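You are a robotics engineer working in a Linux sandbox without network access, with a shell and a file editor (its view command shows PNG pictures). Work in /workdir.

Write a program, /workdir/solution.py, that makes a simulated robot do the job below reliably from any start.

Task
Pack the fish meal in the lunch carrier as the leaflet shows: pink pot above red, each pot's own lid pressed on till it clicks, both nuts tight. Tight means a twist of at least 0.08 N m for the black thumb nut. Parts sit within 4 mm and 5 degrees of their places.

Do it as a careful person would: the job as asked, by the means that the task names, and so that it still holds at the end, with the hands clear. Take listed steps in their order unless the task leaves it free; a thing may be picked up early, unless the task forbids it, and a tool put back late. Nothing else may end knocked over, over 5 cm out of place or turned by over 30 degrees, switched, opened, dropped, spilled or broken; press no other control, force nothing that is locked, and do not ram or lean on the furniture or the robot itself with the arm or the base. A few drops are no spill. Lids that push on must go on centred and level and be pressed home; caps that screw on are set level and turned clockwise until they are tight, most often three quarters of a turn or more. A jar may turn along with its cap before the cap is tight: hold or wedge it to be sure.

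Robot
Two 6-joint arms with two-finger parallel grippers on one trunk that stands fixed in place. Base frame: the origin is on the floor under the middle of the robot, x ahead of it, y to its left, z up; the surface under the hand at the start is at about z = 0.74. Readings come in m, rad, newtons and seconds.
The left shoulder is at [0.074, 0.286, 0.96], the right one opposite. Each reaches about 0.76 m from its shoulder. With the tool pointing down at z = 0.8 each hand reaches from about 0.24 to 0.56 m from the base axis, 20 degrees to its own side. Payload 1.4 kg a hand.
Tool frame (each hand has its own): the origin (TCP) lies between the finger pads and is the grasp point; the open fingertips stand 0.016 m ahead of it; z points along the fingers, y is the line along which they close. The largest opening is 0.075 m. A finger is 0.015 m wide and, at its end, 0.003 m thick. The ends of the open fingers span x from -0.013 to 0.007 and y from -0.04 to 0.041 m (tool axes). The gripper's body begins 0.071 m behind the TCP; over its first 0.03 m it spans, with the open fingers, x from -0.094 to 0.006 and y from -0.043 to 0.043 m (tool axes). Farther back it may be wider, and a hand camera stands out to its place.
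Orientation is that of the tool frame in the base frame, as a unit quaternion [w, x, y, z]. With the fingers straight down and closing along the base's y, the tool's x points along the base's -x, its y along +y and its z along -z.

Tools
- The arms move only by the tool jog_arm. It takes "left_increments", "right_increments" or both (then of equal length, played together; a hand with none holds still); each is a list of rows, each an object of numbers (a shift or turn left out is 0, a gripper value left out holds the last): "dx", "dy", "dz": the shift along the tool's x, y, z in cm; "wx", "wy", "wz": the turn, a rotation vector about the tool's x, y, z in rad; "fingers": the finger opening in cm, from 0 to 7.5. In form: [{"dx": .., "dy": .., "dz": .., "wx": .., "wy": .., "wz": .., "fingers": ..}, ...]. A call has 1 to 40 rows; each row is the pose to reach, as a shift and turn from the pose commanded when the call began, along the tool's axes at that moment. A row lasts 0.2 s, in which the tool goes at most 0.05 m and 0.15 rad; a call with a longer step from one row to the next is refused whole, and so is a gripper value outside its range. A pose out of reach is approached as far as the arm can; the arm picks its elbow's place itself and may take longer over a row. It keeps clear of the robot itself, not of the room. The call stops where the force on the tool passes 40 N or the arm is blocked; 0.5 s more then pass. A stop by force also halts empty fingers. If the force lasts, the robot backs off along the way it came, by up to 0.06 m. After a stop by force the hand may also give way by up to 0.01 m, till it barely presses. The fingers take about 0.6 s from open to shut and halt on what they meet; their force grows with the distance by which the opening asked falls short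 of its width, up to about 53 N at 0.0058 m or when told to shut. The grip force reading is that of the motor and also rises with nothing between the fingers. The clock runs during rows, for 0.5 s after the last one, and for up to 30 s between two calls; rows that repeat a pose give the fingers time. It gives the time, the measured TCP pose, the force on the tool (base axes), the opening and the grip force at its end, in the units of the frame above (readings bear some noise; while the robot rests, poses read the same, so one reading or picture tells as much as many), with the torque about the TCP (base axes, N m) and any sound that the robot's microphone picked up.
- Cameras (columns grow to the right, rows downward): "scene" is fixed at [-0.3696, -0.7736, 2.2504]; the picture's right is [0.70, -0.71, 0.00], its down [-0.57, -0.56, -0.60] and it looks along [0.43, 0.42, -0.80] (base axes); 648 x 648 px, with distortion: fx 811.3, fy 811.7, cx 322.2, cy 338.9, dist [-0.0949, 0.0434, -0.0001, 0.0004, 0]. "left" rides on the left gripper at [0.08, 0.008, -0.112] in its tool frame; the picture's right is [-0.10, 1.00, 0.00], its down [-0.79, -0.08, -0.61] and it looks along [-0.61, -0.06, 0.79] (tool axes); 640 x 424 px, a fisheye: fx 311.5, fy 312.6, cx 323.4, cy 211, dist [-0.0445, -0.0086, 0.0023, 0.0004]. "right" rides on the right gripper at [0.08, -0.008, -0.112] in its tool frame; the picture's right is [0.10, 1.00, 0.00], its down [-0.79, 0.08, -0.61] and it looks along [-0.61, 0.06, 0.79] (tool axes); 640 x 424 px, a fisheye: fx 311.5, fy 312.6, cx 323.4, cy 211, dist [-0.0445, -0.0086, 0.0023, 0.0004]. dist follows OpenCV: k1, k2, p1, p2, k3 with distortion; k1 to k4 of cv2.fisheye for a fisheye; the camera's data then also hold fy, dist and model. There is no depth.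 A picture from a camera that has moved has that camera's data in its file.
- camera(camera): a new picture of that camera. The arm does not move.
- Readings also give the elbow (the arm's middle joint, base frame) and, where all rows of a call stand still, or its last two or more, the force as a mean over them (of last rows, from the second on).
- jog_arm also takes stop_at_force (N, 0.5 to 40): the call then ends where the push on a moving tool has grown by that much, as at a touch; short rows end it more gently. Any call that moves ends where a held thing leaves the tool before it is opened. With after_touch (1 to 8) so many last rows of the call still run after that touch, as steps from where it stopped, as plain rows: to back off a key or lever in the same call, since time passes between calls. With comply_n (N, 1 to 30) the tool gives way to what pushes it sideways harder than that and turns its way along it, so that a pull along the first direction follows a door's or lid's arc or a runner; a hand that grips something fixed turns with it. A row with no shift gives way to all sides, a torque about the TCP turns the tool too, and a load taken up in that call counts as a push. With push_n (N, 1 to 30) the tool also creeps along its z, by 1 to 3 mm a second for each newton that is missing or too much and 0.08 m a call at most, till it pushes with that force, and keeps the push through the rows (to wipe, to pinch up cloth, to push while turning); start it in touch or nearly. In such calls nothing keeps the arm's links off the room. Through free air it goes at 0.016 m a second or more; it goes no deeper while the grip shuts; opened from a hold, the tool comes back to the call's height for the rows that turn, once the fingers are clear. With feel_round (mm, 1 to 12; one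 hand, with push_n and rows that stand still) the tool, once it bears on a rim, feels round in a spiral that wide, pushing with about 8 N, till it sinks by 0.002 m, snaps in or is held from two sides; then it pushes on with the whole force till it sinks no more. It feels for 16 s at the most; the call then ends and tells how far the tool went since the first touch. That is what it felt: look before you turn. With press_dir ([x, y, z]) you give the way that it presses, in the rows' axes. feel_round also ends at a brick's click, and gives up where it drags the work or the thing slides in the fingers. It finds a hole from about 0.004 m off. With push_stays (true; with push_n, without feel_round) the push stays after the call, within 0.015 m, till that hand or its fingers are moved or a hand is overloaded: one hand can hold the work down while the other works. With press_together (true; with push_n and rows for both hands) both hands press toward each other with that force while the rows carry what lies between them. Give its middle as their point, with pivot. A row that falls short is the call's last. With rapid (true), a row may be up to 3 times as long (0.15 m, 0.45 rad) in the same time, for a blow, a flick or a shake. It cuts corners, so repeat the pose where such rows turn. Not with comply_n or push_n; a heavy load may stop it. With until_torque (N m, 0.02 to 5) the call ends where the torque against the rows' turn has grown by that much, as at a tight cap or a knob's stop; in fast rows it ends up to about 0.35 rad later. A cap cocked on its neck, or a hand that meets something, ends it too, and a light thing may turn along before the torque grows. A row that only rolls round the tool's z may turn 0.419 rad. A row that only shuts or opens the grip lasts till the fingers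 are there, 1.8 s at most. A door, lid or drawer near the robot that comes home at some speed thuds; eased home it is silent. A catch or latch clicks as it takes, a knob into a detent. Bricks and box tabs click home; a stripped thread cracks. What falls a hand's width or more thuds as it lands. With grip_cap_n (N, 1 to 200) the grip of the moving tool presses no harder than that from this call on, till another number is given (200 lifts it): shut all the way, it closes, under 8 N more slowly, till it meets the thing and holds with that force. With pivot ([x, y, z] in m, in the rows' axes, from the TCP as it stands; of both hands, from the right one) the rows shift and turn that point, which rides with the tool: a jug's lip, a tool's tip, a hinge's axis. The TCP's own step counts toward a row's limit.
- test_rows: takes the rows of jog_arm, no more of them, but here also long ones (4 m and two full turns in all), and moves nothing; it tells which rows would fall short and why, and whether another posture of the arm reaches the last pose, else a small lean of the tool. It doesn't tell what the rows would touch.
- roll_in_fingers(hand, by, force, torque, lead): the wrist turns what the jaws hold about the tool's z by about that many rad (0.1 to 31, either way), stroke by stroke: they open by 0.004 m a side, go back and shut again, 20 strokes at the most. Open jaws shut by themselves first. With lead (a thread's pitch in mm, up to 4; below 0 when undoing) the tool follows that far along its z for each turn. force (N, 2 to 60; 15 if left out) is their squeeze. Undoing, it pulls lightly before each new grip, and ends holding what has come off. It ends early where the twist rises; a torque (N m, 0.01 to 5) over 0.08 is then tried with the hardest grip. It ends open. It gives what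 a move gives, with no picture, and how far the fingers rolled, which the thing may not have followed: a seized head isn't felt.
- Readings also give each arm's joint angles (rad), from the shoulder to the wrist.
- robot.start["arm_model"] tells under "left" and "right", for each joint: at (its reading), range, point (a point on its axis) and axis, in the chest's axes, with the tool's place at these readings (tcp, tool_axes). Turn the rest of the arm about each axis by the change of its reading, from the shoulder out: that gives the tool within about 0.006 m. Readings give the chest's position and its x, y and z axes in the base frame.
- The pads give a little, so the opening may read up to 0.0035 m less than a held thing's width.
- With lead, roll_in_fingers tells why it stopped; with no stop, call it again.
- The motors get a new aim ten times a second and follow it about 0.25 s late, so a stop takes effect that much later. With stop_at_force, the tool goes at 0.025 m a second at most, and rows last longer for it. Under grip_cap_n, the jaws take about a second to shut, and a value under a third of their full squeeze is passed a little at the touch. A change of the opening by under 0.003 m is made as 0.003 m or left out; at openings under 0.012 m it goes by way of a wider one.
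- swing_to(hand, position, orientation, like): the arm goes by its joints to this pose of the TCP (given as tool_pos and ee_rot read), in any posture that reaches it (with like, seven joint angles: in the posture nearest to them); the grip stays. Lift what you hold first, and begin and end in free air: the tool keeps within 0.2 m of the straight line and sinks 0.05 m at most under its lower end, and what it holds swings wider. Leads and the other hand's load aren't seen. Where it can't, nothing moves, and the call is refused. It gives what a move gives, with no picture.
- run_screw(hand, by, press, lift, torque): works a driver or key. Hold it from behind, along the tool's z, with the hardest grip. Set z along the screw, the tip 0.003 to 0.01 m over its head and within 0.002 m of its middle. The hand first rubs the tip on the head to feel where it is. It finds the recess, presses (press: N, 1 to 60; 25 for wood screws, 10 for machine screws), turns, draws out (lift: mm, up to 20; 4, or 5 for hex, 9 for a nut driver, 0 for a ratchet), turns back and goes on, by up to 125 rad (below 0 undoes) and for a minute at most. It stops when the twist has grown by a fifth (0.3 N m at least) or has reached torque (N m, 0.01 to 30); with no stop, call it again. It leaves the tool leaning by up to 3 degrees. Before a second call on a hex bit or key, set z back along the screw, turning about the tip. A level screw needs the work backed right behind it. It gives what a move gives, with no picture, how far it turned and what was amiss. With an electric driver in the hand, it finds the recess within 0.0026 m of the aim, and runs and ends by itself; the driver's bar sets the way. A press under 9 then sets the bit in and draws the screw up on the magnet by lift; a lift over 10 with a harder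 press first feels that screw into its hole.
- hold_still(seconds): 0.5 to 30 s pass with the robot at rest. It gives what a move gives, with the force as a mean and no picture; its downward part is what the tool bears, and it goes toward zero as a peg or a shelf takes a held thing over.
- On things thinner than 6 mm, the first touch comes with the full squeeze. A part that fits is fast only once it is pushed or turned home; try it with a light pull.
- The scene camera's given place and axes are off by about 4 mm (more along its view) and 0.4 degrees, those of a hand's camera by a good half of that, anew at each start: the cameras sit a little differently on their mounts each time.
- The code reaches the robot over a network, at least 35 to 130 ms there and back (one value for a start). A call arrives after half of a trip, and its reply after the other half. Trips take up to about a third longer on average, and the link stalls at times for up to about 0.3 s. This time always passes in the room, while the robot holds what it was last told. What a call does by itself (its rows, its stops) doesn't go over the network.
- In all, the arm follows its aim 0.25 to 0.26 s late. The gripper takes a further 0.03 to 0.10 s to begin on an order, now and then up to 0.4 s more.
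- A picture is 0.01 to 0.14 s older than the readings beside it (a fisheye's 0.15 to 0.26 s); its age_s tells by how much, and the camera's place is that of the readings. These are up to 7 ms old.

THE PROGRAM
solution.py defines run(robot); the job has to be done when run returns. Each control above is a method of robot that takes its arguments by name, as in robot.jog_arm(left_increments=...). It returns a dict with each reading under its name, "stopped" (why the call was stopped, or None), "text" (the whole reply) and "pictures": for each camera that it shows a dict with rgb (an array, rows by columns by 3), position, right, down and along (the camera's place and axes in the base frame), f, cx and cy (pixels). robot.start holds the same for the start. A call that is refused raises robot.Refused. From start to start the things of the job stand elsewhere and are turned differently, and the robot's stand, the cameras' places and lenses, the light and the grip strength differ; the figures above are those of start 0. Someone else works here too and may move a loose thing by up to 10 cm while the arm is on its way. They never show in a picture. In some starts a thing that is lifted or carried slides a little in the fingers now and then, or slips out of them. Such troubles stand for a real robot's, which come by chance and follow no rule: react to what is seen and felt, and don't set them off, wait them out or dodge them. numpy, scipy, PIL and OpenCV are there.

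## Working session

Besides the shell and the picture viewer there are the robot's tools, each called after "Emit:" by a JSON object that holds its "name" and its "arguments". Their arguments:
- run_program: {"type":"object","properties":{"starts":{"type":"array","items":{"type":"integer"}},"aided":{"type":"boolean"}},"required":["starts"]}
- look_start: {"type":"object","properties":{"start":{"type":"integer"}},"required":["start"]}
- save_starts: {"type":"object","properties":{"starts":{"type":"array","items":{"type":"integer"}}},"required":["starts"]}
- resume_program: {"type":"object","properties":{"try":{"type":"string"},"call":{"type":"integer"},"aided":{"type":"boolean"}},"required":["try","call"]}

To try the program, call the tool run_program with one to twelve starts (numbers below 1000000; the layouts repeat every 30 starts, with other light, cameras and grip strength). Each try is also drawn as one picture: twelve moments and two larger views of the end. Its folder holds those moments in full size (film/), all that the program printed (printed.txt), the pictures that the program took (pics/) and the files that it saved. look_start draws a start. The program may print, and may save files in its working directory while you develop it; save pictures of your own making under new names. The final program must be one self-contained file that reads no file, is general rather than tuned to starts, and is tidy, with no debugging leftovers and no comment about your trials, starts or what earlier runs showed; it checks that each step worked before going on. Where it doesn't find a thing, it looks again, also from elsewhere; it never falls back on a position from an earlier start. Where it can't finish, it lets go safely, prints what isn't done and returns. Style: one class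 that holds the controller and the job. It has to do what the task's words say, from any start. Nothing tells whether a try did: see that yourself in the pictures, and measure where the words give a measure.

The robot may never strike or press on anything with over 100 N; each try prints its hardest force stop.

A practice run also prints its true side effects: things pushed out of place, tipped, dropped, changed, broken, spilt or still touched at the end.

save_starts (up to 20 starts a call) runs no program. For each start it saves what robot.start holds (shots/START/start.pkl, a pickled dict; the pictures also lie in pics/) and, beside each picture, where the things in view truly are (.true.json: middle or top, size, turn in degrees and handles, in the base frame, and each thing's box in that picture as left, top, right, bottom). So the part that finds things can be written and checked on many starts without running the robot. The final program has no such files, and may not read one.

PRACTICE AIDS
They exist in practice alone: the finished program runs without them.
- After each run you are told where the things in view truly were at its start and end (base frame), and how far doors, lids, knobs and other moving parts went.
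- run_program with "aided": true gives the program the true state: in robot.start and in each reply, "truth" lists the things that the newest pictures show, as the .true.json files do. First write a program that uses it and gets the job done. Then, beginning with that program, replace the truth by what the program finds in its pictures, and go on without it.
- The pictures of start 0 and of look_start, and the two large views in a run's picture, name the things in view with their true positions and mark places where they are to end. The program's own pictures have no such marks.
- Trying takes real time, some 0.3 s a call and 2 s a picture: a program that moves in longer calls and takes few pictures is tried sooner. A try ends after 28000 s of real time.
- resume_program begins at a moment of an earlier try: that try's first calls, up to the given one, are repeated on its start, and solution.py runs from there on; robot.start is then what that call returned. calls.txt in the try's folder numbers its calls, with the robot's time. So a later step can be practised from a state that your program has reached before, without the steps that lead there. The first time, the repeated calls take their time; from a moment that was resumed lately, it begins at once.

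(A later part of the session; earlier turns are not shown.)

View /workdir/runs/031_start92/film.png

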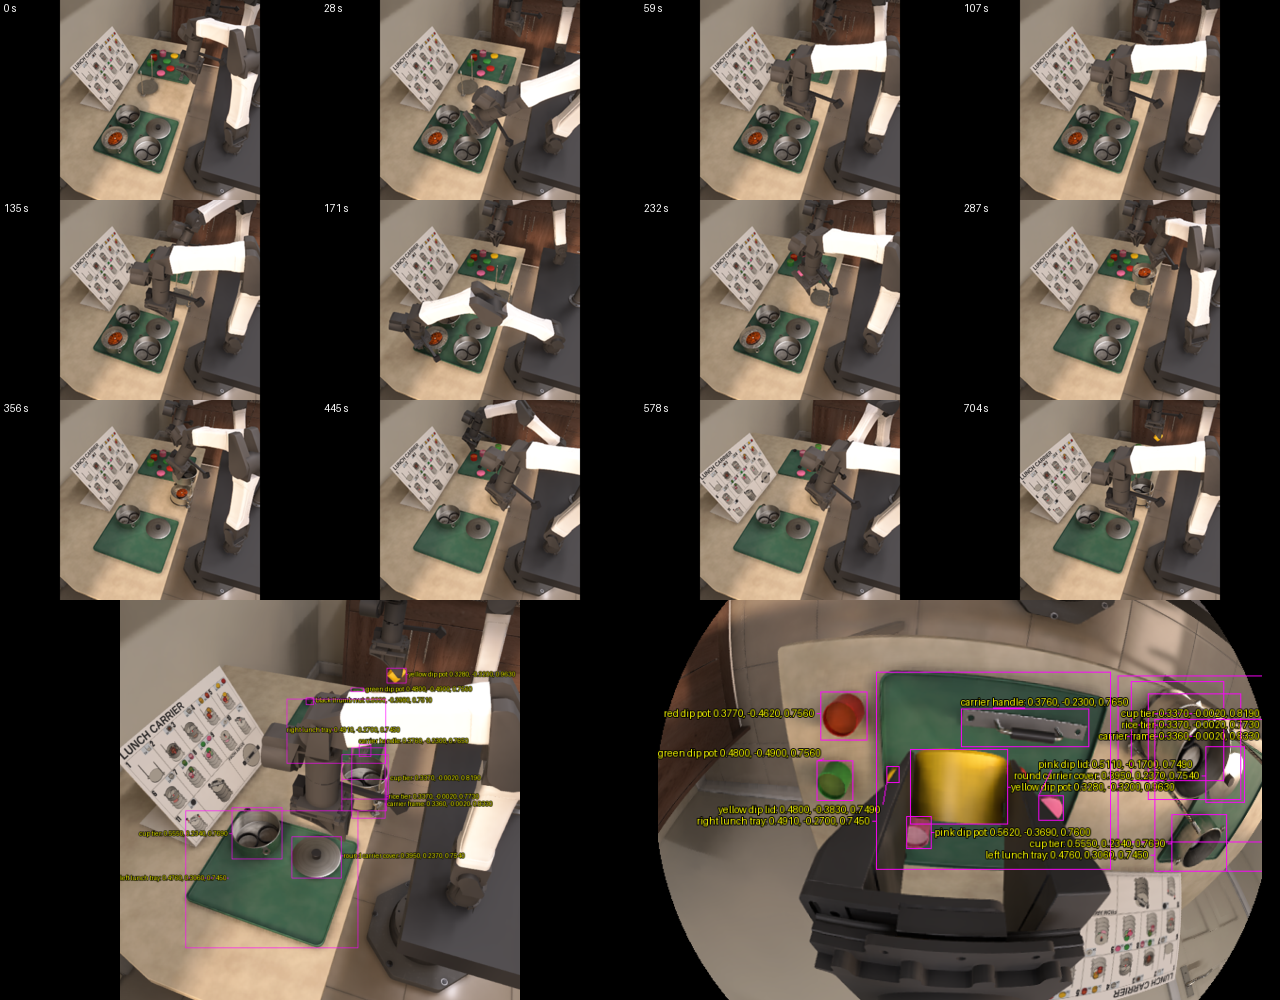

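```bash
cd /workdir; cmp solution.py tmp/solution_031.py && echo same; wc -l solution.py parts/*; cat parts/f_job*
```

```text
same
  1740 solution.py
   164 parts/a_geo.py
   117 parts/b_shapes.py
   248 parts/c_vision.py
   296 parts/d_find.py
   204 parts/e_reach.py
   711 parts/f_job.py
  3480 total


# ---------------------------------------------------------------- the controller and the job

WORKTOP = (0.17, 0.82, -0.62, 0.62)
# For the left hand, mirrored for the right: x, y, z, and heading, pitch and lean in degrees.
LOOKOUTS = ((0.32, 0.32, 0.98, 0, 0, 0), (0.29, 0.33, 0.95, -80, 5, 10), (0.42, 0.38, 0.92, -55, 25, 0),
            (0.42, 0.33, 0.93, 5, 18, 0), (0.36, 0.32, 0.89, -20, 38, 0), (0.34, 0.22, 0.98, 65, 8, -12),
            (0.33, 0.13, 1.0, 5, 14, 10), (0.33, 0.15, 0.99, -45, 15, -10))
# Where the idle hand watches from, measured from the carrier; the second place shows both rods' ends.
WATCH, ROD_WATCH = (-0.06, 0.265, 0.985, -20, 13, 0), (0.1, 0.21, 0.95, -62, 20, 0)
CARRIER_X, CARRIER_YAW = 0.34, -47 * DEG
FIRST_TIER, HANDLE_LEVEL, LOOSE_NUT, TIGHT_NUT, THREAD = 0.008, 0.167, 0.178, 0.172, 0.001
TIGHT_TWIST = 0.17
AWKWARD = 4.5
ATTEMPTS = 7


def lookout(arm, row):
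    x, y, z, heading, pitch, lean = row
    side = SIDE[arm.hand]
    return shift(x, side * y, z) @ pointing(side * heading * DEG, pitch * DEG, side * lean * DEG)


class LunchPacker:
    """Drives both arms and packs the carrier. A step that goes wrong raises RuntimeError and is tried again."""

    def __init__(self, robot):
        self.robot = robot
        self.troubles = (RuntimeError, robot.Refused)
        self.arms = {hand: SimpleNamespace(hand=hand, fix=np.zeros(15), mount=camera_mount(hand), trim=np.zeros(6),
                                           load=(0.0, PAD), held=None, grasp=None) for hand in SIDE}
        self.things, self.stack, self.trays, self.clicked = [], [], [], False
        self.undone = [name_of(*part) for part in PARTS]
        self.note(robot.start)
        for arm in self.arms.values():
            arm.sent, arm.aim, self.active = arm.q, self.tool(arm), arm

    # -------- the arms

    def note(self, reading):
        for hand, arm in self.arms.items():
            axes = Rotation.from_quat(np.roll(reading[f"{hand}_ee_rot"], -1)).as_matrix()
            q = backward(hand, pose_of(reading[f"{hand}_tool_pos"], axes))
            arm.q = np.delete(reading[f"{hand}_joint angles"], 2) if q is None else q
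            arm.width = reading[f"{hand}_gripper_width"]

    def call(self, control, **arguments):
        reply = getattr(self.robot, control)(**arguments)
        self.clicked |= any(sound in reply["text"] for sound in ("snap", "click"))
        if "left_tool_pos" in reply:
            self.note(reply)
        return reply

    def other(self, arm):
        return self.arms["left" if arm.hand == "right" else "right"]

    def tool(self, arm):
        return placed(arm, arm.q)

    def take_over(self, arm):
        """Commands the pose that the arm is in, so that later rows start from a known command."""
        arm.sent, arm.aim, arm.trim = arm.q, self.tool(arm), np.zeros(6)
        pose = forward(arm.hand, arm.sent)[0]
        self.call("swing_to", hand=arm.hand, position=pose[:3, 3].tolist(),
                  orientation=np.roll(Rotation.from_matrix(pose[:3, :3]).as_quat(), 1).tolist())

    def command(self, arm, pose):
        """The joint command under which the soft joints come to a pose and bear the arm's load there."""
        q = angles_for(arm, pose)
        if q is None:
            raise RuntimeError("a pose is out of reach")
        tool, twists = forward(arm.hand, q)
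        force = arm.load[0] * UP
        return q + arm.trim + twists.T @ np.r_[force, np.cross(apply(tool, arm.load[1]), force)] / JOINT_STIFFNESS

    def rows(self, arm, commands, **fingers):
        """Joint commands as the arguments of jog_arm."""
        origin = inverse(forward(arm.hand, arm.sent)[0])
        steps = [origin @ forward(arm.hand, q)[0] for q in commands]
        names, rows, last = ("dx", "dy", "dz", "wx", "wy", "wz"), [], np.zeros(3)
        for step in steps:
            spin = rotvec(step)
            last = spin * (1 - 2 * np.pi / np.linalg.norm(spin)) if spin @ last < -np.pi else spin
            rows.append(dict(zip(names, np.r_[100 * step[:3, 3], last].tolist()), **fingers))
        return {f"{arm.hand}_increments": rows}

    def play(self, arm, commands, fingers=None, **options):
        reply = self.call("jog_arm", **self.rows(arm, commands, **fingers or {}), **options)
        arm.sent = commands[-1]
        if reply["stopped"] or "out of reach" in reply["text"]:
            raise RuntimeError(reply["stopped"] or "the arm fell short of a pose")

    def move(self, arm, *poses, step=0.03):
        """Goes through poses on straight lines."""
        way, commands = [arm.aim], [arm.sent]
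        for pose in poses:
            way += between(way[-1], pose, step)
        for q in [self.command(arm, pose) for pose in way[1:]]:
            count = len(between(forward(arm.hand, commands[-1])[0], forward(arm.hand, q)[0], 0.034))
            commands.extend(np.linspace(commands[-1], q, count + 1)[1:])
        arm.aim = way[-1]
        for first in range(1, len(commands), 20):
            self.play(arm, commands[first:first + 20])

    def set_fingers(self, arm, opening, squeeze=200):
        self.play(arm, [arm.sent] * 2, {"fingers": 100 * opening}, grip_cap_n=squeeze)

    def correct(self, arm, pose):
        """Trims the command by part of what the joints lack to a pose."""
        q = angles_for(arm, pose)
        if q is not None:
            arm.trim = np.clip(arm.trim + 0.6 * (q - arm.q), -0.04, 0.04)

    def home_in(self, arm, pose, tolerance=0.8 * MM):
        """Goes to a pose and trims until the readings agree with it. Gives the distance that is left."""
        for allowance in (1, 1, 1, 1.2, 1.5, 2, 3, np.inf):
            self.move(arm, pose, step=0.015)
            error = self.tool(arm)[:3, 3] - pose[:3, 3]
            twist = np.linalg.norm(rotvec(self.tool(arm) @ inverse(pose)))
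            if max(np.linalg.norm(error * (1, 1, 0.5)), twist / 12) < allowance * tolerance:
                return np.linalg.norm(error)
            self.correct(arm, pose)

    def steer(self, arm, goal, step):
        """Goes up or down in short moves, keeping to the line. Tells whether nothing held the hand back."""
        for pose in between(arm.aim, goal, step):
            self.move(arm, pose)
            lag = self.tool(arm)[2, 3] - pose[2, 3]
            if lag > 0.011:
                return False
            self.correct(arm, shift(z=lag) @ pose)
        return True

    def route(self, arm, start, goal, held, grasp):
        """A way from pose to pose: up, over everything and down. A load stays low, yet higher than the loose
        parts are tall, wherever they may have got to."""
        points, floor = hand_points(arm.width)[::3], 0.80
        height = min(max(start[2, 3], goal[2, 3]), 0.97)
        if held:
            points, height = np.r_[points, apply(grasp, foot_points(held))], min(start[2, 3], goal[2, 3])
            heights = [thing.shape.height for thing in self.loose() if thing is not held]
            tallest = 0 if held.kind == "frame" else max(heights + [SHAPES["nut"].height])
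            floor = min(floor, TRAY + tallest + 0.014)
        drums = drums_of([thing for thing in self.things if thing is not held])
        way = [within_reach(arm, pose) for pose in arc(arm, start, goal, height)]
        for _ in range(2):
            rises = [max(headroom(apply(pose, points), drums, floor), 0) for pose in way]
            way = [within_reach(arm, shift(z=max(rises[max(i - 1, 0):i + 2])) @ pose) for i, pose in enumerate(way)]
        first, last = (max(pair, key=lambda pose: pose[2, 3]) for pair in ((start, way[0]), (goal, way[-1])))
        return [first, first, *way[1:-1], last, last, goal, goal]

    def travel(self, arm, goal):
        self.move(arm, *self.route(arm, arm.aim, goal, arm.held, arm.grasp))

    def reachable(self, arm, thing, plan):
        """Asks the robot whether the arm gets to a part and on to its seat, past the trunk and the other arm."""
        try:
            commands = []
            for way in (self.route(arm, arm.aim, plan.pose, None, None),
                        self.route(arm, plan.pose, plan.end, thing, inverse(plan.grip))):
                steps = [self.command(arm, pose) for a, b in zip(way, way[1:]) for pose in between(a, b, 0.02)]
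                commands += steps[::len(steps) // 18 + 1] + steps[-1:]
            return "every row is in reach" in self.call("test_rows", **self.rows(arm, commands))["text"]
        except self.troubles:
            return False

    def stand_by(self, arm, watch=WATCH):
        """Takes a hand out of the other's way, to where its camera watches the carrier."""
        pose = lookout(arm, LOOKOUTS[0])
        if self.stack:
            pose = within_reach(arm, shift(*self.stack[0].pose[:2, 3]) @ lookout(arm, watch))
        if np.linalg.norm(pose - arm.aim) > 0.02:
            arm.trim = np.zeros(6)
            self.travel(arm, pose)
            self.set_fingers(arm, 0.014)

    # -------- the eyes

    def shoot(self, arm):
        picture = self.call("camera", camera=arm.hand)["pictures"][arm.hand]
        return picture, arm.q, [(self.tool(each), each.width) for each in self.arms.values()]

    def view(self, arm, shot=None):
        picture, q, hands = shot or self.shoot(arm)
        view = new_view(picture, camera_pose(arm, q), hands)
        view.arm, view.q, view.play = arm, q, np.zeros(6)
        return view

    def survey(self, arm, variant):
        """Pictures of this hand's half of the table from all round; each variant looks from elsewhere."""
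        shots = []
        self.travel(arm, lookout(arm, LOOKOUTS[0]))
        self.set_fingers(arm, 0.075)
        for row in LOOKOUTS:
            pose = lookout(arm, np.add(row, np.multiply(variant % 3, (0.01, 0.03, 0, 8, 0, 0))))
            self.travel(arm, within_reach(arm, pose))
            shots.append(self.shoot(arm))
        return shots

    def explore(self, attempt):
        """Calibrates both arms on their own pictures and finds the trays and all parts."""
        arms, views = list(self.arms.values()), []
        for arm in arms:
            self.take_over(arm)
        for hand in SIDE:
            arm = self.use(hand)
            shots = self.survey(arm, attempt)
            arm.mount = mount_from_fingers(hand, [shot[0] for shot in shots], arm.width)
            views += [self.view(arm, shot) for shot in shots]
        pairs = matched_rays(views)
        calibrate(arms, views, [], pairs, np.maximum(0.04 * 0.7 ** np.arange(14), 0.0012))
        things, self.trays = detect(PARTS, views, WORKTOP, []), find_trays(views)
        if len(things) < len(PARTS) / 2:
            raise RuntimeError("the parts are not to be seen")
        offset = np.median([thing.pose[2, 3] - self.floor_at(thing.pose) for thing in things])
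        for arm in arms:
            arm.fix[8] -= offset
        for view in views:
            view.pose = shift(z=-offset) @ view.pose
        for thing in things:
            thing.pose = upright([*thing.pose[:2, 3], self.floor_at(thing.pose)], yaw_of(thing.pose))
        calibrate(arms, views, things, pairs, [0.0012] * 5)
        things += detect(missing(things), views, WORKTOP, things)
        for arm in arms:
            arm.aim = placed(arm, arm.sent)
        self.things, self.trays = things, find_trays(views)
        return things

    def floor_at(self, pose):
        return TRAY if depth_in(self.trays, pose) > 0 else TABLE

    def loose(self):
        return [thing for thing in self.things if not thing.seat]

    def in_carrier(self, thing):
        return bool(self.stack) and (bool(thing.seat) or apart(thing.pose, self.stack[0].pose) < 0.085)

    def restack(self):
        """Sets the packed parts back where their seats have them."""
        frame = self.stack[0]
        frame.pose = upright(frame.pose[:3, 3], yaw_of(frame.pose))
        for thing in self.stack[1:]:
            thing.pose = thing.seat.base.pose @ thing.seat.offset

    def look(self, arm, target=None):
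        """Measures a target, what stands with it and what the hand holds. Tells how well the target shows."""
        views, group, held = [self.view(arm)], [], arm.held
        if target and self.in_carrier(target):
            views.append(self.view(self.other(arm)))
            self.restack()
            group = self.stack + [target] * (not target.seat)
            if held and held.kind == "nut":
                # The handle rocks on the cover's knob and has play on the rods, so it misleads about their ends.
                group = [thing for thing in group if thing.kind != "handle"]
        elif target:
            near = sorted(self.loose(), key=lambda thing: apart(thing.pose, target.pose))[:4]
            group = [t for t in near if t is not held and apart(t.pose, target.pose) < 0.13]
        if held:
            if held.shape.round and tilt_of(arm.grip @ arm.grasp) < 3 * DEG:
                arm.grasp[:3, :3] = arm.grip[:3, :3].T
            held.pose = self.tool(arm) @ arm.grasp
        scenery = [thing for thing in self.things if thing not in group and thing is not held]
        locate(views, group, target, held, self.tool(arm), scenery)
        shown = support(group if target and target.seat else [target or held], views, self.things)
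        if held:
            if held.kind == "nut" and views[1:]:
                settle_distance(held, *views, self.things)
                settle_rod(self.stack, held, views[0], self.things)
            arm.grasp = inverse(self.tool(arm)) @ held.pose
        return shown

    def confirm(self, arm, target):
        if self.look(arm, target) < FAINT:
            (self.stack[0] if target.seat else target).lost = True
            raise RuntimeError(f"the {target.name} is not where it was")

    def find_again(self, arm, variant):
        """Surveys one half of the table anew and finds what has moved or has not been seen yet."""
        views = [self.view(arm, shot) for shot in self.survey(arm, variant)]
        if self.stack and self.stack[0].lost:
            self.find_carrier(views)
        for thing in self.loose():
            if not thing.lost and thing.pose[1, 3] * SIDE[arm.hand] > 0:
                near, others = nearest_views(views, thing.pose, 5), [t for t in self.things if t is not thing]
                refine([thing], near, others, spread(2, 2, 0.3, 1.5))
                thing.lost = support([thing], near, self.things) < SEEN
        known = [thing for thing in self.things if thing.seat or not thing.lost]
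        for found in detect(missing(known), views, WORKTOP, known):
            thing = next((t for t in self.loose() if t.lost and t.name == found.name), None)
            if thing:
                thing.pose, thing.lost = found.pose, False
            else:
                self.things.append(found)
< truncated lines 305-422 >
...008 if entry > 0.03 else 0.003)
            self.confirm(arm, seat.base)
            if seated(thing, seat, how.held_gap):
                return
            self.steer(arm, self.over(arm, seat, entry + 0.014), 0.01)
            self.confirm(arm, seat.base)
        raise RuntimeError(f"the {thing.name} does not go in")

    def let_go(self, arm):
        """Stops bearing on a part that stands by itself, opens the fingers and lifts them clear of it."""
        thing, how = arm.held, HANDLING[arm.held.kind]
        arm.load = 0.0, PAD
        self.move(arm, shift(z=MM) @ self.tool(arm))
        thing.pose, arm.held = self.tool(arm) @ arm.grasp, None
        self.set_fingers(arm, how.parting)
        self.steer(arm, shift(z=thing.shape.height - how.tips + 0.02) @ arm.aim, 0.008)
        return thing

    def free_seats(self, arm, thing):
        """Flat, empty places within easy reach."""
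        spots, others = [], [other for other in self.things if other is not thing]
        for x, y in product(np.arange(0.32, 0.5, 0.015), SIDE[arm.hand] * np.arange(0.04, 0.55, 0.015)):
            pose = upright((x, y, self.floor_at(shift(x, y))), yaw_of(thing.pose))
            depth, reach = depth_in(self.trays, pose), apart(pose, pose_of(shoulder(arm.hand)))
            if depth > -0.08 and abs(depth) > thing.shape.radius + 0.02 and reach < 0.48:
                room = min(room_between(new_thing(thing.kind, pose), other) for other in others)
                if room > 0.015:
                    spots.append((apart(pose, thing.pose) / 10 - min(room, 0.04), pose))
        return [new_seat(None, pose) for _, pose in sorted(spots, key=lambda spot: spot[0])[:12:2]]

    def make_room(self, arm, thing, limit):
        """Moves a part to a better place, or first what stands in its way, if that costs less than a limit."""
        seats = self.free_seats(arm, thing)
        plan = seats and self.plan(arm, thing, seats, self.things)
        alone = seats and self.plan(arm, thing, seats, self.stack)
        if alone and (not plan or plan.cost > max(alone.cost + 2, AWKWARD)):
            points = hand_points(HANDLING[thing.kind].opening)
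            other = min((other for other in self.loose() if other is not thing),
                        key=lambda other: clearance(alone.pose, points, drums_of([other])))
            seats = self.free_seats(arm, other)
            clearing = seats and not other.moved and self.plan(arm, other, seats, self.things)
            if clearing and (not plan or clearing.cost < plan.cost):
                thing, plan = other, clearing
        if not plan or plan.cost > limit:
            return False
        self.pick(arm, thing, plan.grip)
        self.set_down(arm, plan.seat)
        thing.moved = True
        return True

    def recover(self, arm):
        """Frees a hand after a step went wrong: it puts back what it holds, or opens and rises."""
        thing = arm.held
        self.take_over(arm)
        if thing and self.holds(arm, thing):
            self.set_down(arm, new_seat(None, thing.home))
            return
        if thing:
            thing.lost = True
        arm.held, arm.load = None, (0.0, PAD)
        self.set_fingers(arm, min(arm.width + 0.008, 0.075))
        if arm.aim[2, 3] < 0.96:
            self.move(arm, within_reach(arm, shift(z=0.04) @ arm.aim), step=0.015)

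    def persist(self, step, *arguments):
        """Repeats a step until it gives a result."""
        for attempt in range(ATTEMPTS):
            try:
                result = step(attempt, *arguments)
                if result:
                    return result
            except self.troubles as trouble:
                print(f"Trying again: {trouble}")
                self.free_hand()
        raise RuntimeError("a step keeps going wrong")

    def free_hand(self):
        for _ in range(3):
            try:
                return self.recover(self.active)
            except self.troubles as trouble:
                print(f"While freeing the {self.active.hand} hand: {trouble}")
        raise RuntimeError(f"the {self.active.hand} hand can't be freed")

    def use(self, hand, watch=WATCH):
        """Gives the work to one hand while the other stands by."""
        arm = self.arms[hand]
        self.active = self.other(arm)
        self.stand_by(self.active, watch)
        self.active = arm
        return arm

    def regain(self, hand, attempt, wanted=None):
        """Looks again, with this hand first, while a thing is lost or a wanted part has not been seen."""
        for side in sorted(SIDE, key=lambda side: side != hand):
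            if wanted in missing(self.things) or any(thing.lost for thing in self.things):
                self.find_again(self.use(side), attempt)
        if self.stack and self.stack[0].lost:
            raise RuntimeError("the carrier is not to be found")

    def part(self, kind, colour, hand, attempt, seat=None):
        """The loose part of this sort that is in the carrier already, or else nearest to the hand's shoulder. One
        that was on its way to the seat and is nowhere on the table is sought there."""
        self.regain(hand, attempt, (kind, colour))
        things = [thing for thing in self.loose() if (thing.kind, thing.colour) == (kind, colour)]
        for thing in things:
            if thing.lost and seat and thing.goal is seat:
                thing.pose, thing.lost = seat.base.pose @ seat.offset, False
        thing = min((thing for thing in things if not thing.lost), default=None,
                    key=lambda thing: apart(thing.pose, pose_of(shoulder(hand))) - self.in_carrier(thing))
        if not thing:
            raise RuntimeError(f"the {name_of(kind, colour)} is not to be found")
        return thing

    # -------- the steps

    def stand_frame(self, attempt):
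        """Stands the frame between the trays, where both hands reach over its rods."""
        frame = self.part("frame", None, "left", attempt)
        others = [thing for thing in self.things if thing is not frame]

        def crowding(spot):
            room = min(room_between(new_thing("frame", spot), other) for other in others)
            return (10 * max(depth_in(self.trays, spot) + 0.09, 0.025 - room, 0)
                    + apart(spot, shift(CARRIER_X)))

        spot = min((upright((CARRIER_X + x, y, TABLE), CARRIER_YAW)
                    for x, y in product((0, 0.02, 0.04), np.arange(-12, 13) * 0.01)), key=crowding)
        askew = abs(wrap(yaw_of(frame.pose) - CARRIER_YAW, np.pi))
        if apart(frame.pose, spot) < 0.02 and askew < (4 + 2 * attempt) * DEG:
            frame.seat = new_seat(None, frame.pose)
            self.stack.append(frame)
            return frame
        plans = [self.plan(arm, frame, [new_seat(None, spot)], self.things) for arm in self.arms.values()]
        if not any(plans):
            raise RuntimeError("no grip reaches the frame")
        plan = min(filter(None, plans), key=lambda plan: plan.cost)
        arm = self.use(plan.hand)
        self.pick(arm, frame, plan.grip)
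        self.set_down(arm, plan.seat)
        self.stand_by(arm)
        return None

    def fit_part(self, attempt, kind, colour, seat):
        hand = HANDLING[kind].hand
        thing = self.part(kind, colour, hand, attempt, seat)
        arm = self.use(hand, ROD_WATCH if seat.base.kind == "frame" else WATCH)
        plan = self.plan(arm, thing, [seat], self.things)
        if not plan or plan.cost > AWKWARD and not thing.moved:
            if self.make_room(arm, thing, plan.cost - 1 if plan else np.inf):
                return None
        if not plan:
            raise RuntimeError(f"no grip reaches the {thing.name}")
        self.pick(arm, thing, plan.grip)
        self.clicked, thing.goal = False, seat
        self.insert(arm, plan.seat)
        self.let_go(arm)
        self.confirm(arm, thing)
        if not seated(thing, plan.seat, HANDLING[kind].free_gap):
            raise RuntimeError(f"the {thing.name} does not sit in its place")
        thing.seat = plan.seat
        self.stack.append(thing)
        return thing

    def press_lid(self, attempt, lid):
        """Presses on a lid's middle with the shut fingertips, ever harder, until it clicks. After two tries in
        vain the lid is set on anew."""
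        if attempt % 3 == 2 and not self.clicked:
            self.stack.remove(lid)
            seat, lid.seat = lid.seat, None
            self.persist(self.fit_part, lid.kind, lid.colour, seat)
        self.regain("right", attempt)
        arm = self.use("right")
        axes = (upright(UP, yaw_of(lid.pose)) @ arm.grip)[:3, :3]

        def over(gap):
            return pose_of(lid.pose[:3, 3] + (lid.shape.height + gap) * UP, axes) @ pose_of(-TIPS)

        if apart(arm.aim, lid.pose) > 0.03:
            self.travel(arm, over(0.02))
        self.move(arm, over(0.02))
        self.set_fingers(arm, 0)
        self.confirm(arm, lid)
        self.home_in(arm, over(0.004))
        self.steer(arm, over(-0.005), 0.003)
        for force in range(4, 35, 3):
            arm.load = -force, TIPS
            self.move(arm, arm.aim, arm.aim)
            if self.clicked:
                break
        arm.load = 0.0, PAD
        self.move(arm, over(0), over(0.02), step=0.01)
        return self.clicked

    def plan_strokes(self, nut):
        """The hand, its pitch and the headings of the easiest wide clockwise stroke round a nut."""
        points, options = hand_points(HANDLING["nut"].parting), []
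        drums = drums_of([thing for thing in self.things if thing is not nut])
        for arm, pitch in product(self.arms.values(), np.arange(0, 25, 6) * DEG):
            headings = azimuth_of(arm, nut.pose) + np.arange(120, -121, -15) * DEG
            costs = [strain(arm, turning_grip(nut, heading, pitch), 0.03, points, drums) for heading in headings]
            for first, last in combinations(range(len(headings)), 2):
                if 4 <= last - first <= 8:
                    cost = max(costs[first:last + 1]) + pitch / (12 * DEG) + 0.8 * (first - last)
                    options.append((cost, arm.hand, pitch, headings[first:last + 1]))
        cost, *strokes = min(options, key=lambda option: option[0])
        if cost == np.inf:
            raise RuntimeError("no hand gets round the nut")
        return strokes

    def tighten_nut(self, attempt, nut):
        """Spins a nut down its rod in wide strokes. Near the handle the fingers grip harder and turn in small
        steps. The wrist's lag behind its command is the twist: the nut is tight when, in two strokes, it has held
        the wrist back and the wrist has sprung on as the fingers opened."""
        self.regain("right", attempt)
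        hand, pitch, sweep = self.plan_strokes(nut)
        arm, opening = self.use(hand), HANDLING["nut"].parting
        sink = THREAD * (sweep[0] - sweep[-1]) / (2 * np.pi)

        def swing(headings, height=0.0):
            self.move(arm, *[turning_grip(nut, heading, pitch, height) for heading in headings])
            return arm.sent - arm.q

        def twist():
            return SIDE[hand] * JOINT_STIFFNESS[5] * (arm.trim + friction - arm.sent + arm.q)[5]

        self.travel(arm, turning_grip(nut, sweep[0], pitch, 0.03))
        self.set_fingers(arm, opening)
        self.confirm(arm, nut)
        self.home_in(arm, turning_grip(nut, sweep[0], pitch, 0.016), MM)
        self.steer(arm, turning_grip(nut, sweep[0], pitch), 0.005)
        # Strokes with open fingers tell the lag that the joints' own friction makes.
        forth, back = np.mean([(swing(sweep), swing(sweep[::-1])) for _ in range(3)], axis=0)
        arm.trim, friction, stalls = (forth + back) / 2, (forth - back) / 2, 0
        for stroke, level in enumerate(np.arange(nut.seat.offset[2, 3] - sink, TIGHT_NUT - 2 * THREAD, -sink)):
            near, twists = level < TIGHT_NUT + THREAD / 5, [0.0]
            if near or stroke % 3 == 0:
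                self.confirm(arm, nut)
                swing(sweep[:1])
            self.set_fingers(arm, 0, 30 if near else 16)
            if not self.holds(arm, nut):
                raise RuntimeError("the fingers missed the nut")
            for stage in np.arange(sweep[0] - 5 * DEG, sweep[-1] - DEG, -5 * DEG)[:, None] if near else [sweep]:
                swing(stage, -0.002 * (stroke < 3))
                twists.append(twist())
                if min(twists[-2:]) > TIGHT_TWIST:
                    break
            self.set_fingers(arm, opening)
            stalls += min(twists[-2:]) > TIGHT_TWIST and twists[-1] - twist() > 0.1
            if stalls == 2:
                self.steer(arm, shift(z=0.03) @ arm.aim, 0.008)
                self.confirm(arm, nut)
                return True
            nut.seat.offset[2, 3] = max(level, TIGHT_NUT)
            nut.pose[2, 3] = seat_pose(nut.seat)[2, 3]
            arm.trim = arm.trim + (0.7 if near else 0.4) * (swing(sweep[::-1]) + friction - arm.trim)
        raise RuntimeError("the nut does not get tight")

    def add(self, kind, colour, seat, fasten=None):
        thing = self.persist(self.fit_part, kind, colour, seat)
        if fasten:
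            self.persist(fasten, thing)
        self.undone.remove(thing.name)
        return thing

    def pack(self):
        """The leaflet's steps, in its order."""
        frame = self.persist(self.stand_frame)
        self.undone.remove("frame")
        self.add("rice tier", None, rod_seat(frame, FIRST_TIER))
        # Each pair of pots is laid out from here, so the second stands over the first: pink over red.
        corner = pose_of(shoulder("right"))
        for level, colours in ((1, ("yellow", "red")), (2, ("green", "pink"))):
            tier = self.add("cup tier", None, rod_seat(frame, FIRST_TIER + level * TIER_STEP))
            rings = [new_seat(tier, shift(0, y, NEST), 0.007) for y in (RING_Y, -RING_Y)]
            rings.sort(key=lambda ring: -apart(seat_pose(ring), corner))
            pots = [self.add("pot", colour, ring) for colour, ring in zip(colours, rings)]
            for pot in pots[::-1]:
                self.add("lid", pot.colour, new_seat(pot, shift(z=0.026), 0.006), self.press_lid)
        self.add("cover", None, new_seat(tier, shift(z=TIER_STEP), NEST))
        self.add("handle", None, rod_seat(frame, HANDLE_LEVEL))
        for x in (ROD_X, -ROD_X):
            self.add("nut", "black", rod_seat(frame, LOOSE_NUT, x), self.tighten_nut)

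    def work(self):
        try:
            self.persist(self.explore)
            self.pack()
        except self.troubles as trouble:
            print(f"Stopped: {trouble}")
        for arm in self.arms.values():
            try:
                self.travel(arm, lookout(arm, LOOKOUTS[0]))
            except self.troubles as trouble:
                print(f"The {arm.hand} hand stays where it is: {trouble}")
        print(f"Not done: {', '.join(self.undone)}" if self.undone else "The lunch carrier is packed.")


def run(robot):
    LunchPacker(robot).work()
```

```bash
cd /workdir; cat runs/031_start92/printed.txt; ls runs | tail -12
```

```text
Trying again: stopped in row 6 (left hand): the held thing left the tool; the commanded pose is now the measured one
Trying again: the yellow pot does not go in
While freeing the right hand: a pose is out of reach
While freeing the right hand: a pose is out of reach
While freeing the right hand: a pose is out of reach
Stopped: the right hand can't be freed
Not done: cup tier, cover, handle, red pot, yellow pot, green pot, pink pot, red lid, yellow lid, green lid, pink lid, black nut, black nut
030_start78
030_start83
031_start90
031_start91
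031_start92
031_start93
031_start94
031_start95
031_start96
031_start97
031_start98
031_start99
```

```bash
cd /workdir; sed -n 300,428p parts/f_job.py; cat parts/e_reach.py
```

```text
        for pose in candidates(top.kind, views, (x - 0.13, x + 0.13, y - 0.13, y + 0.13), top.pose[2, 3])[:4]:
            frame.pose, near = upright([*pose[:2, 3], TABLE]), nearest_views(views, pose, 5)
            turn_to_fit(frame, near)
            frame.pose = upright(frame.pose[:3, 3], yaw + wrap(yaw_of(frame.pose) - yaw, np.pi))
            self.restack()
            refine(self.stack, near, self.loose(), spread(3, 2, 0.3, 2))
            guesses.append((support(self.stack, near, self.things), frame.pose))
        score, frame.pose = max(guesses, key=lambda guess: guess[0])
        frame.lost = score < SEEN
        self.restack()

    # -------- picking and placing

    def plan(self, arm, thing, seats, obstacles):
        """The best way for a hand to take a part to one of some seats, or None."""
        how, here = HANDLING[thing.kind], upright(thing.pose[:3, 3], yaw_of(thing.pose))
        drums = np.r_[drums_of([t for t in obstacles if t is not thing]), rims_of(self.trays)]
        spins = [turn(2, angle * DEG) for angle in range(0, 360, 10 if thing.shape.round else 180)]
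        taking, leaving = hand_points(how.opening, how.width), hand_points(how.parting)

        def rise(seat):
            return max(seat.mouth - how.entry, 0) + how.hover if seat.base else 0.02

        options, best = [], np.inf
        for price, grip in sorted(grips_of(thing.kind, bool(seats[0].base)), key=lambda entry: entry[0]):
            if price > best + 1:
                break
            takes = [(strain(arm, here @ spin @ grip, 0.04, taking, drums), spin) for spin in spins]
            takes = [(cost + 2.5 * sum(alike(here @ spin @ grip, pose) for pose in thing.tried), spin)
                     for cost, spin in takes if cost < np.inf]
            if not takes:
                continue
            leaves = [(strain(arm, seat_pose(seat) @ spin @ grip, rise(seat), leaving, drums), spin, seat)
                      for seat in seats for spin in spins]
            rest, end, seat = min(leaves, key=lambda leave: leave[0])
            for first, spin in takes * bool(rest < np.inf):
                best = min(best, price + first + rest)
                options.append(SimpleNamespace(
                    cost=price + first + rest, hand=arm.hand, grip=spin @ grip, pose=here @ spin @ grip,
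                    end=shift(z=rise(seat)) @ seat_pose(seat) @ end @ grip,
                    seat=new_seat(seat.base, seat.offset @ end @ inverse(spin), seat.mouth)))
        options.sort(key=lambda option: option.cost)
        return next((option for option in options[:25] if self.reachable(arm, thing, option)), None)

    def holds(self, arm, thing):
        return arm.width > MM and abs(arm.width - HANDLING[thing.kind].width) < 3.5 * MM

    def pick(self, arm, thing, grip):
        how = HANDLING[thing.kind]
        depth = thing.shape.height - how.tips

        def above(height):
            return upright(thing.pose[:3, 3] + height * UP, yaw_of(thing.pose)) @ grip

        arm.trim = np.zeros(6)
        thing.tried.append(above(0))
        self.travel(arm, within_reach(arm, above(depth + 0.04)))
        self.set_fingers(arm, how.opening)
        self.confirm(arm, thing)
        self.home_in(arm, above(depth + 0.008), 1.5 * MM)
        self.confirm(arm, thing)
        if not self.steer(arm, above(0), 0.006) or self.home_in(arm, above(0), MM) > 4 * MM:
            raise RuntimeError(f"the fingers don't get down round the {thing.name}")
        pose = thing.pose
        if self.look(arm, thing) < FAINT:
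            thing.pose = pose
        self.set_fingers(arm, 0, how.squeeze)
        if not self.holds(arm, thing):
            raise RuntimeError(f"the fingers missed the {thing.name}")
        arm.held, arm.grip, arm.grasp = thing, grip, inverse(self.tool(arm)) @ thing.pose
        if not self.in_carrier(thing):
            thing.home = upright(thing.pose[:3, 3], yaw_of(thing.pose))
        arm.load = thing.shape.weight, arm.grasp[:3, 3]
        self.move(arm, shift(z=0.02) @ arm.aim, shift(z=0.02) @ arm.aim, step=0.008)
        if not self.holds(arm, thing) or self.look(arm) < FAINT:
            raise RuntimeError(f"the {thing.name} is not in the fingers as it should be")

    def over(self, arm, seat, height):
        """The tool's pose that has the held part at a height over its seat."""
        return shift(z=height) @ seat_pose(seat) @ inverse(arm.grasp)

    def set_down(self, arm, seat):
        self.travel(arm, self.over(arm, seat, 0.02))
        self.look(arm)
        self.home_in(arm, self.over(arm, seat, 0.01), 1.5 * MM)
        self.steer(arm, self.over(arm, seat, -0.009), 0.004)
        thing = self.let_go(arm)
        thing.pose = upright([*thing.pose[:2, 3], seat.offset[2, 3]], yaw_of(thing.pose))
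        self.confirm(arm, thing)

    def insert(self, arm, seat):
        """Lines the held part up over its seat by sight, lowers it and sees that it went in. Further tries aim
        nearer and farther, as the camera is least sure of distance."""
        thing, how = arm.held, HANDLING[arm.held.kind]
        entry = seat.mouth - how.entry
        if self.in_carrier(thing):
            self.steer(arm, shift(z=entry + how.hover - height_over(thing, seat)) @ arm.aim, 0.01)
            self.look(arm)
        self.travel(arm, self.over(arm, seat, entry + how.hover))
        self.confirm(arm, seat.base)
        for farther in np.array([0, 0, -1.7, 1.7, -3.2, 3.2]) * MM:
            mark = shifted_seat(seat, farther * np.cross(arm.aim[:3, 1], UP))
            for gap in (0.012, 0.007, 0.004, 0.004, 0.004, 0.004):
                if side_miss(thing, mark) > 1.5 * MM:
                    self.home_in(arm, self.over(arm, mark, max(height_over(thing, mark), entry + gap)), MM)
                self.steer(arm, self.over(arm, mark, entry + gap), 0.01)
                self.home_in(arm, self.over(arm, mark, entry + gap), max(0.8 * MM, gap / 8))
                self.confirm(arm, seat.base)
                if gap < 0.005 and side_miss(thing, mark) < 0.9 * MM:
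                    break
            down = self.over(arm, mark, -0.009)
            if self.steer(arm, shift(z=entry + 0.002) @ down, 0.002):
                self.steer(arm, down, 0.008 if entry > 0.03 else 0.003)
            self.confirm(arm, seat.base)
            if seated(thing, seat, how.held_gap):
                return
            self.steer(arm, self.over(arm, seat, entry + 0.014), 0.01)
            self.confirm(arm, seat.base)
        raise RuntimeError(f"the {thing.name} does not go in")

    def let_go(self, arm):
        """Stops bearing on a part that stands by itself, opens the fingers and lifts them clear of it."""
        thing, how = arm.held, HANDLING[arm.held.kind]
        arm.load = 0.0, PAD
        self.move(arm, shift(z=MM) @ self.tool(arm))
        thing.pose, arm.held = self.tool(arm) @ arm.grasp, None
        self.set_fingers(arm, how.parting)
        self.steer(arm, shift(z=thing.shape.height - how.tips + 0.02) @ arm.aim, 0.008)
        return thing


# ---------------------------------------------------------------- grips and ways

def handling(hand, tips, opening, parting, squeeze, width, entry=0, hover=30, pitch=22, pitches=range(-15, 58, 6),
             held_gap=5, free_gap=3.3):
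    """In mm, N and degrees: the fingertips' height on the part, the openings before, after and while holding
    it, how far it sinks after meeting the carrier, the gap for a first look, the best pitch of the hand, and how
    far over its seat a seated part may seem to be, in the fingers and after them."""
    return SimpleNamespace(hand=hand, tips=tips * MM, opening=opening * MM, parting=parting * MM, squeeze=squeeze,
                           width=width * MM, entry=entry * MM, hover=hover * MM, pitch=pitch * DEG,
                           pitches=np.array(pitches) * DEG, held_gap=held_gap * MM, free_gap=free_gap * MM)


HANDLING = {
    "frame": handling(None, 155, 30, 30, 200, 5.5, pitch=26, pitches=(14, 26, 38)),
    "rice tier": handling("left", 31.5, 18, 14, 200, 2.6, 36.5, 50, 22, (8, 15, 22, 29, 36, 43)),
    "cup tier": handling("left", 30.5, 18, 14, 200, 2.6, 36.5, 50, 22, (8, 15, 22, 29, 36, 43)),
    "pot": handling("right", 17, 62, 55, 12, 46.5, hover=52),
    "lid": handling("right", 1.5, 68, 60, 12, 52.7),
    "cover": handling("left", 9.5, 40, 36, 25, 23.2, hover=50, pitch=15),
    "handle": handling("right", 36, 36, 30, 200, 13.2, hover=20, pitch=-5, pitches=(-15, -5, 5, 15)),
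    "nut": handling("right", 3, 42, 33, 20, 25, hover=20, pitch=12, held_gap=4, free_gap=5),
}
BODY_FRONT, BODY_TOP = 0.165, 0.86
PAD, TIPS, SLEEVE = np.array([[1, 0, 16], [4, 0, 16], [-2, 0, 7]]) * MM


def grip_at(height, pitch):
    """The tool's pose with its pads on the z axis and its tips at this height."""
    return shift(z=height + 5 * MM * abs(np.sin(pitch))) @ pointing(0, pitch) @ pose_of(-PAD)


def grips_of(kind, packing):
    """Yields the ways to hold a part: a cost, and the tool's pose in the part's axes."""
    how, spots = HANDLING[kind], [np.eye(4)]
    if kind == "frame":
        spots = [shift(ROD_X) @ turn(2, heading * DEG) for heading in range(0, 360, 15)]
    elif "tier" in kind:
        spots = [turn(2, heading * DEG) @ shift(y=y) for y in (-0.0595, 0.0595) for heading in range(-40, 41, 10)]
    for spot, pitch in product(spots, how.pitches):
        cost = abs(pitch - how.pitch) / (20 * DEG)
        if kind == "nut" and packing:
            # Seen from straight above, a nut that stands on a rod's end looks like one that is on the rod.
            cost += max(3 * DEG - pitch, 0) / (2 * DEG)
        if kind == "handle":
            for lean in range(-36, 37, 9):
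                yield cost + abs(lean) / 30, shift(z=how.tips) @ pointing(0, pitch, lean * DEG) @ pose_of(-SLEEVE)
        else:
            yield cost, spot @ grip_at(how.tips, pitch)
        if kind == "nut":
            yield cost + 1.5, shift(-0.002) @ grip_at(how.tips + 0.005, pitch)


def turning_grip(nut, heading, pitch, height=0.0):
    """The tool's pose that has a nut well inside the fingers' width."""
    return upright(nut.pose[:3, 3] + height * UP, heading) @ shift(-0.003) @ grip_at(HANDLING["nut"].tips, pitch)


def lattice(corners):
    """Points on the faces of a block with eight corners."""
    corners = np.reshape(corners, (2, 2, 2, 3))
    for axis in range(3):
        first, last = corners.take(0, axis), corners.take(1, axis)
        corners = np.linspace(first, last, int(np.linalg.norm(last - first, axis=-1).max() / 0.008) + 2, axis=axis)
    outer = np.ones(corners.shape[:3], bool)
    outer[1:-1, 1:-1, 1:-1] = False
    return corners[outer]


# The gripper's rail, its motor, the wrist, the camera and the camera's bracket.
HAND_BODY = np.concatenate([lattice(np.array(list(product(*box))) * MM) for box in (
    ((-94, 6), (-43, 43), (-100, -71)), ((-92, -60), (-18, 18), (-125, -100)), ((-72, -16), (-28, 28), (-190, -100)),
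    ((72, 102), (-20, 20), (-138, -108)), ((-16, 80), (-15, 15), (-160, -140)))])


def hand_points(*openings):
    fingers = [finger_corners(opening, side) for opening in openings for side in (1, -1)]
    return np.concatenate([HAND_BODY] + [lattice(finger[i:i + 2]) for finger in fingers for i in range(4)])


def foot_points(thing):
    """Points round the lower rims of a thing, in its own axes."""
    angles = np.arange(32) * np.pi / 16
    circle = np.c_[np.cos(angles), np.sin(angles), 0 * angles]
    return np.concatenate([row[:3] + row[7] * circle for row in thing.shape.drums])


def clearance(pose, points, drums):
    """The least distance, up to 2 cm, at which a hand's points pass the drums, the table and the robot's body
    on their way down to a pose."""
    points, drums = apply(pose, points), drums.copy()
    drop = np.where(drums[:, 5] > 0.5, drums[:, 2] - TABLE, 0)
    drums[:, :3] -= drop[:, None] * drums[:, 3:6]
    drums[:, 6] += drop
    trunk = np.maximum(points[:, 0] - BODY_FRONT, points[:, 2] - BODY_TOP).min()
    room = min(0.02, trunk, points[:len(HAND_BODY), 2].min() - TRAY - 0.003)
    ends = np.stack([drums[:, :3], drums[:, :3] + drums[:, 3:6] * drums[:, 6:7]])
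    low, high = ends.min(0) - drums[:, 7:8] - 0.02, ends.max(0) + drums[:, 7:8] + 0.02
    for i in np.flatnonzero(((low < points.max(0)) & (high > points.min(0))).all(1)):
        near = points[((points > low[i]) & (points < high[i])).all(1)]
        room = distances(near, drums[i:i + 1]).min(initial=room)
    return room


def strain(arm, pose, lift, points, drums):
    """What it costs to bring a hand down to a pose from a lift above it: joints near their stops, little room,
    the robot's body in the camera's way."""
    ease = min(slack(arm, pose), slack(arm, shift(z=lift) @ pose))
    room = clearance(pose, points, drums) if ease > 0.12 else 0
    if room < MM:
        return np.inf
    sight = apply(pose, np.array([PAD, arm.mount[:3, 3]]))
    shade = BODY_FRONT + 0.018 - np.interp(BODY_TOP, sight[:, 2], sight[:, 0])
    return (max(3.5 - 10 * ease, 0) ** 2 + max(3 - room / 0.004, 0) ** 2 + max(shade / 0.007, 0) ** 2
            + 0.3 * angles_for(arm, pose)[5] ** 2)


def headroom(points, drums, floor):
    """How far the points have to rise to pass well over the drums and a floor."""
    middle, lying = drums[:, :3] + drums[:, 3:6] * drums[:, 6:7] / 2, np.abs(drums[:, 5]) < 0.5
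    radius = np.where(lying, drums[:, 6] / 2, drums[:, 7])
    top = middle[:, 2] + np.where(lying, drums[:, 7], drums[:, 6] / 2)
    near = np.hypot(points[:, :1] - middle[:, 0], points[:, 1:2] - middle[:, 1]) < radius + 0.015
    return (np.where(near, top + 0.02, floor).max(1, initial=floor) - points[:, 2]).max()


def alike(a, b):
    return apart(a, b) < 0.025 and np.linalg.norm(rotvec(a @ inverse(b))) < 0.35


def between(a, b, step):
    """Poses on the straight line from a (left out) to b, at most a step apart."""
    run, spin = b[:3, 3] - a[:3, 3], rotvec(b @ inverse(a))
    count = int(max(np.linalg.norm(run), np.linalg.norm(spin) / 4) / step) + 1
    return [pose_of(a[:3, 3] + share * run, Rotation.from_rotvec(share * spin).as_matrix() @ a[:3, :3])
            for share in np.arange(1, count + 1) / count]


def azimuth_of(arm, pose):
    x, y, _ = pose[:3, 3] - shoulder(arm.hand)
    return np.arctan2(y, x)


def arc(arm, a, b, height):
    """Poses at one height that swing round the shoulder from over a to over b and keep a load upright."""
    def polar(pose):
        azimuth = azimuth_of(arm, pose)
        heading = azimuth + wrap(np.arctan2(-pose[0, 1], pose[1, 1]) - azimuth)
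        tilt = rotvec(turn(2, -heading) @ pose @ turn(1, np.pi))
        return np.array([apart(pose, pose_of(shoulder(arm.hand))), azimuth, heading, *tilt])

    start, end = polar(a), polar(b)
    count = int(max(apart(a, b) / 0.025, np.abs(end - start)[2:].max() / 0.11)) + 2
    return [upright([*shoulder(arm.hand)[:2], height], azimuth) @ shift(radius) @ turn(2, heading - azimuth)
            @ screw(np.array([0, 0, 0, *tilt])) @ turn(1, np.pi)
            for radius, azimuth, heading, *tilt in np.linspace(start, end, count)]


def within_reach(arm, pose):
    """The pose, or the nearest one toward or away from the shoulder that the arm takes with ease."""
    azimuth = azimuth_of(arm, pose)
    for pull in sorted(np.arange(-40, 21) * 0.005, key=abs):
        moved = shift(pull * np.cos(azimuth), pull * np.sin(azimuth)) @ pose
        if slack(arm, moved) > 0.1:
            return moved
    raise RuntimeError("a pose on the way is out of reach")


# ---------------------------------------------------------------- places in the carrier

def new_seat(base, offset, mouth=0.0):
    """A place on another part (or on the table, with no base); what guides a part in stands a mouth higher."""
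    return SimpleNamespace(base=base, offset=offset, mouth=mouth)


def seat_pose(seat):
    mouth = (seat.base.pose if seat.base else np.eye(4)) @ seat.offset @ shift(z=seat.mouth)
    return upright(mouth[:3, 3] - seat.mouth * UP, yaw_of(mouth))


def rod_seat(frame, height, x=0.0):
    return new_seat(frame, shift(x, 0, height), ROD_TOP - height)


def shifted_seat(seat, vector):
    return new_seat(seat.base, pose_of(vector @ seat.base.pose[:3, :3]) @ seat.offset, seat.mouth)


def side_miss(thing, seat):
    """How far, as seen from above, a part's holes or its foot are from being over its place."""
    points = np.array([[x, 0, HANDLING[thing.kind].entry] for x in ((0,) if thing.shape.round else (-ROD_X, ROD_X))])
    return np.linalg.norm((apply(thing.pose, points) - apply(seat_pose(seat), points))[:, :2], axis=1).max()


def height_over(thing, seat):
    return thing.pose[2, 3] - seat_pose(seat)[2, 3]


def seated(thing, seat, tolerance):
    """Tells whether a part is down in its place, and not on a rim or a rod's end or beside it."""
    miss = inverse(seat.base.pose @ seat.offset) @ thing.pose
    sideways = np.hypot(*miss[:2, 3]) + ROD_X * abs(yaw_of(miss)) * (not thing.shape.round)
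    return sideways < 7 * MM and miss[2, 3] + thing.shape.radius * np.sin(tilt_of(miss)) / 2 < tolerance
```

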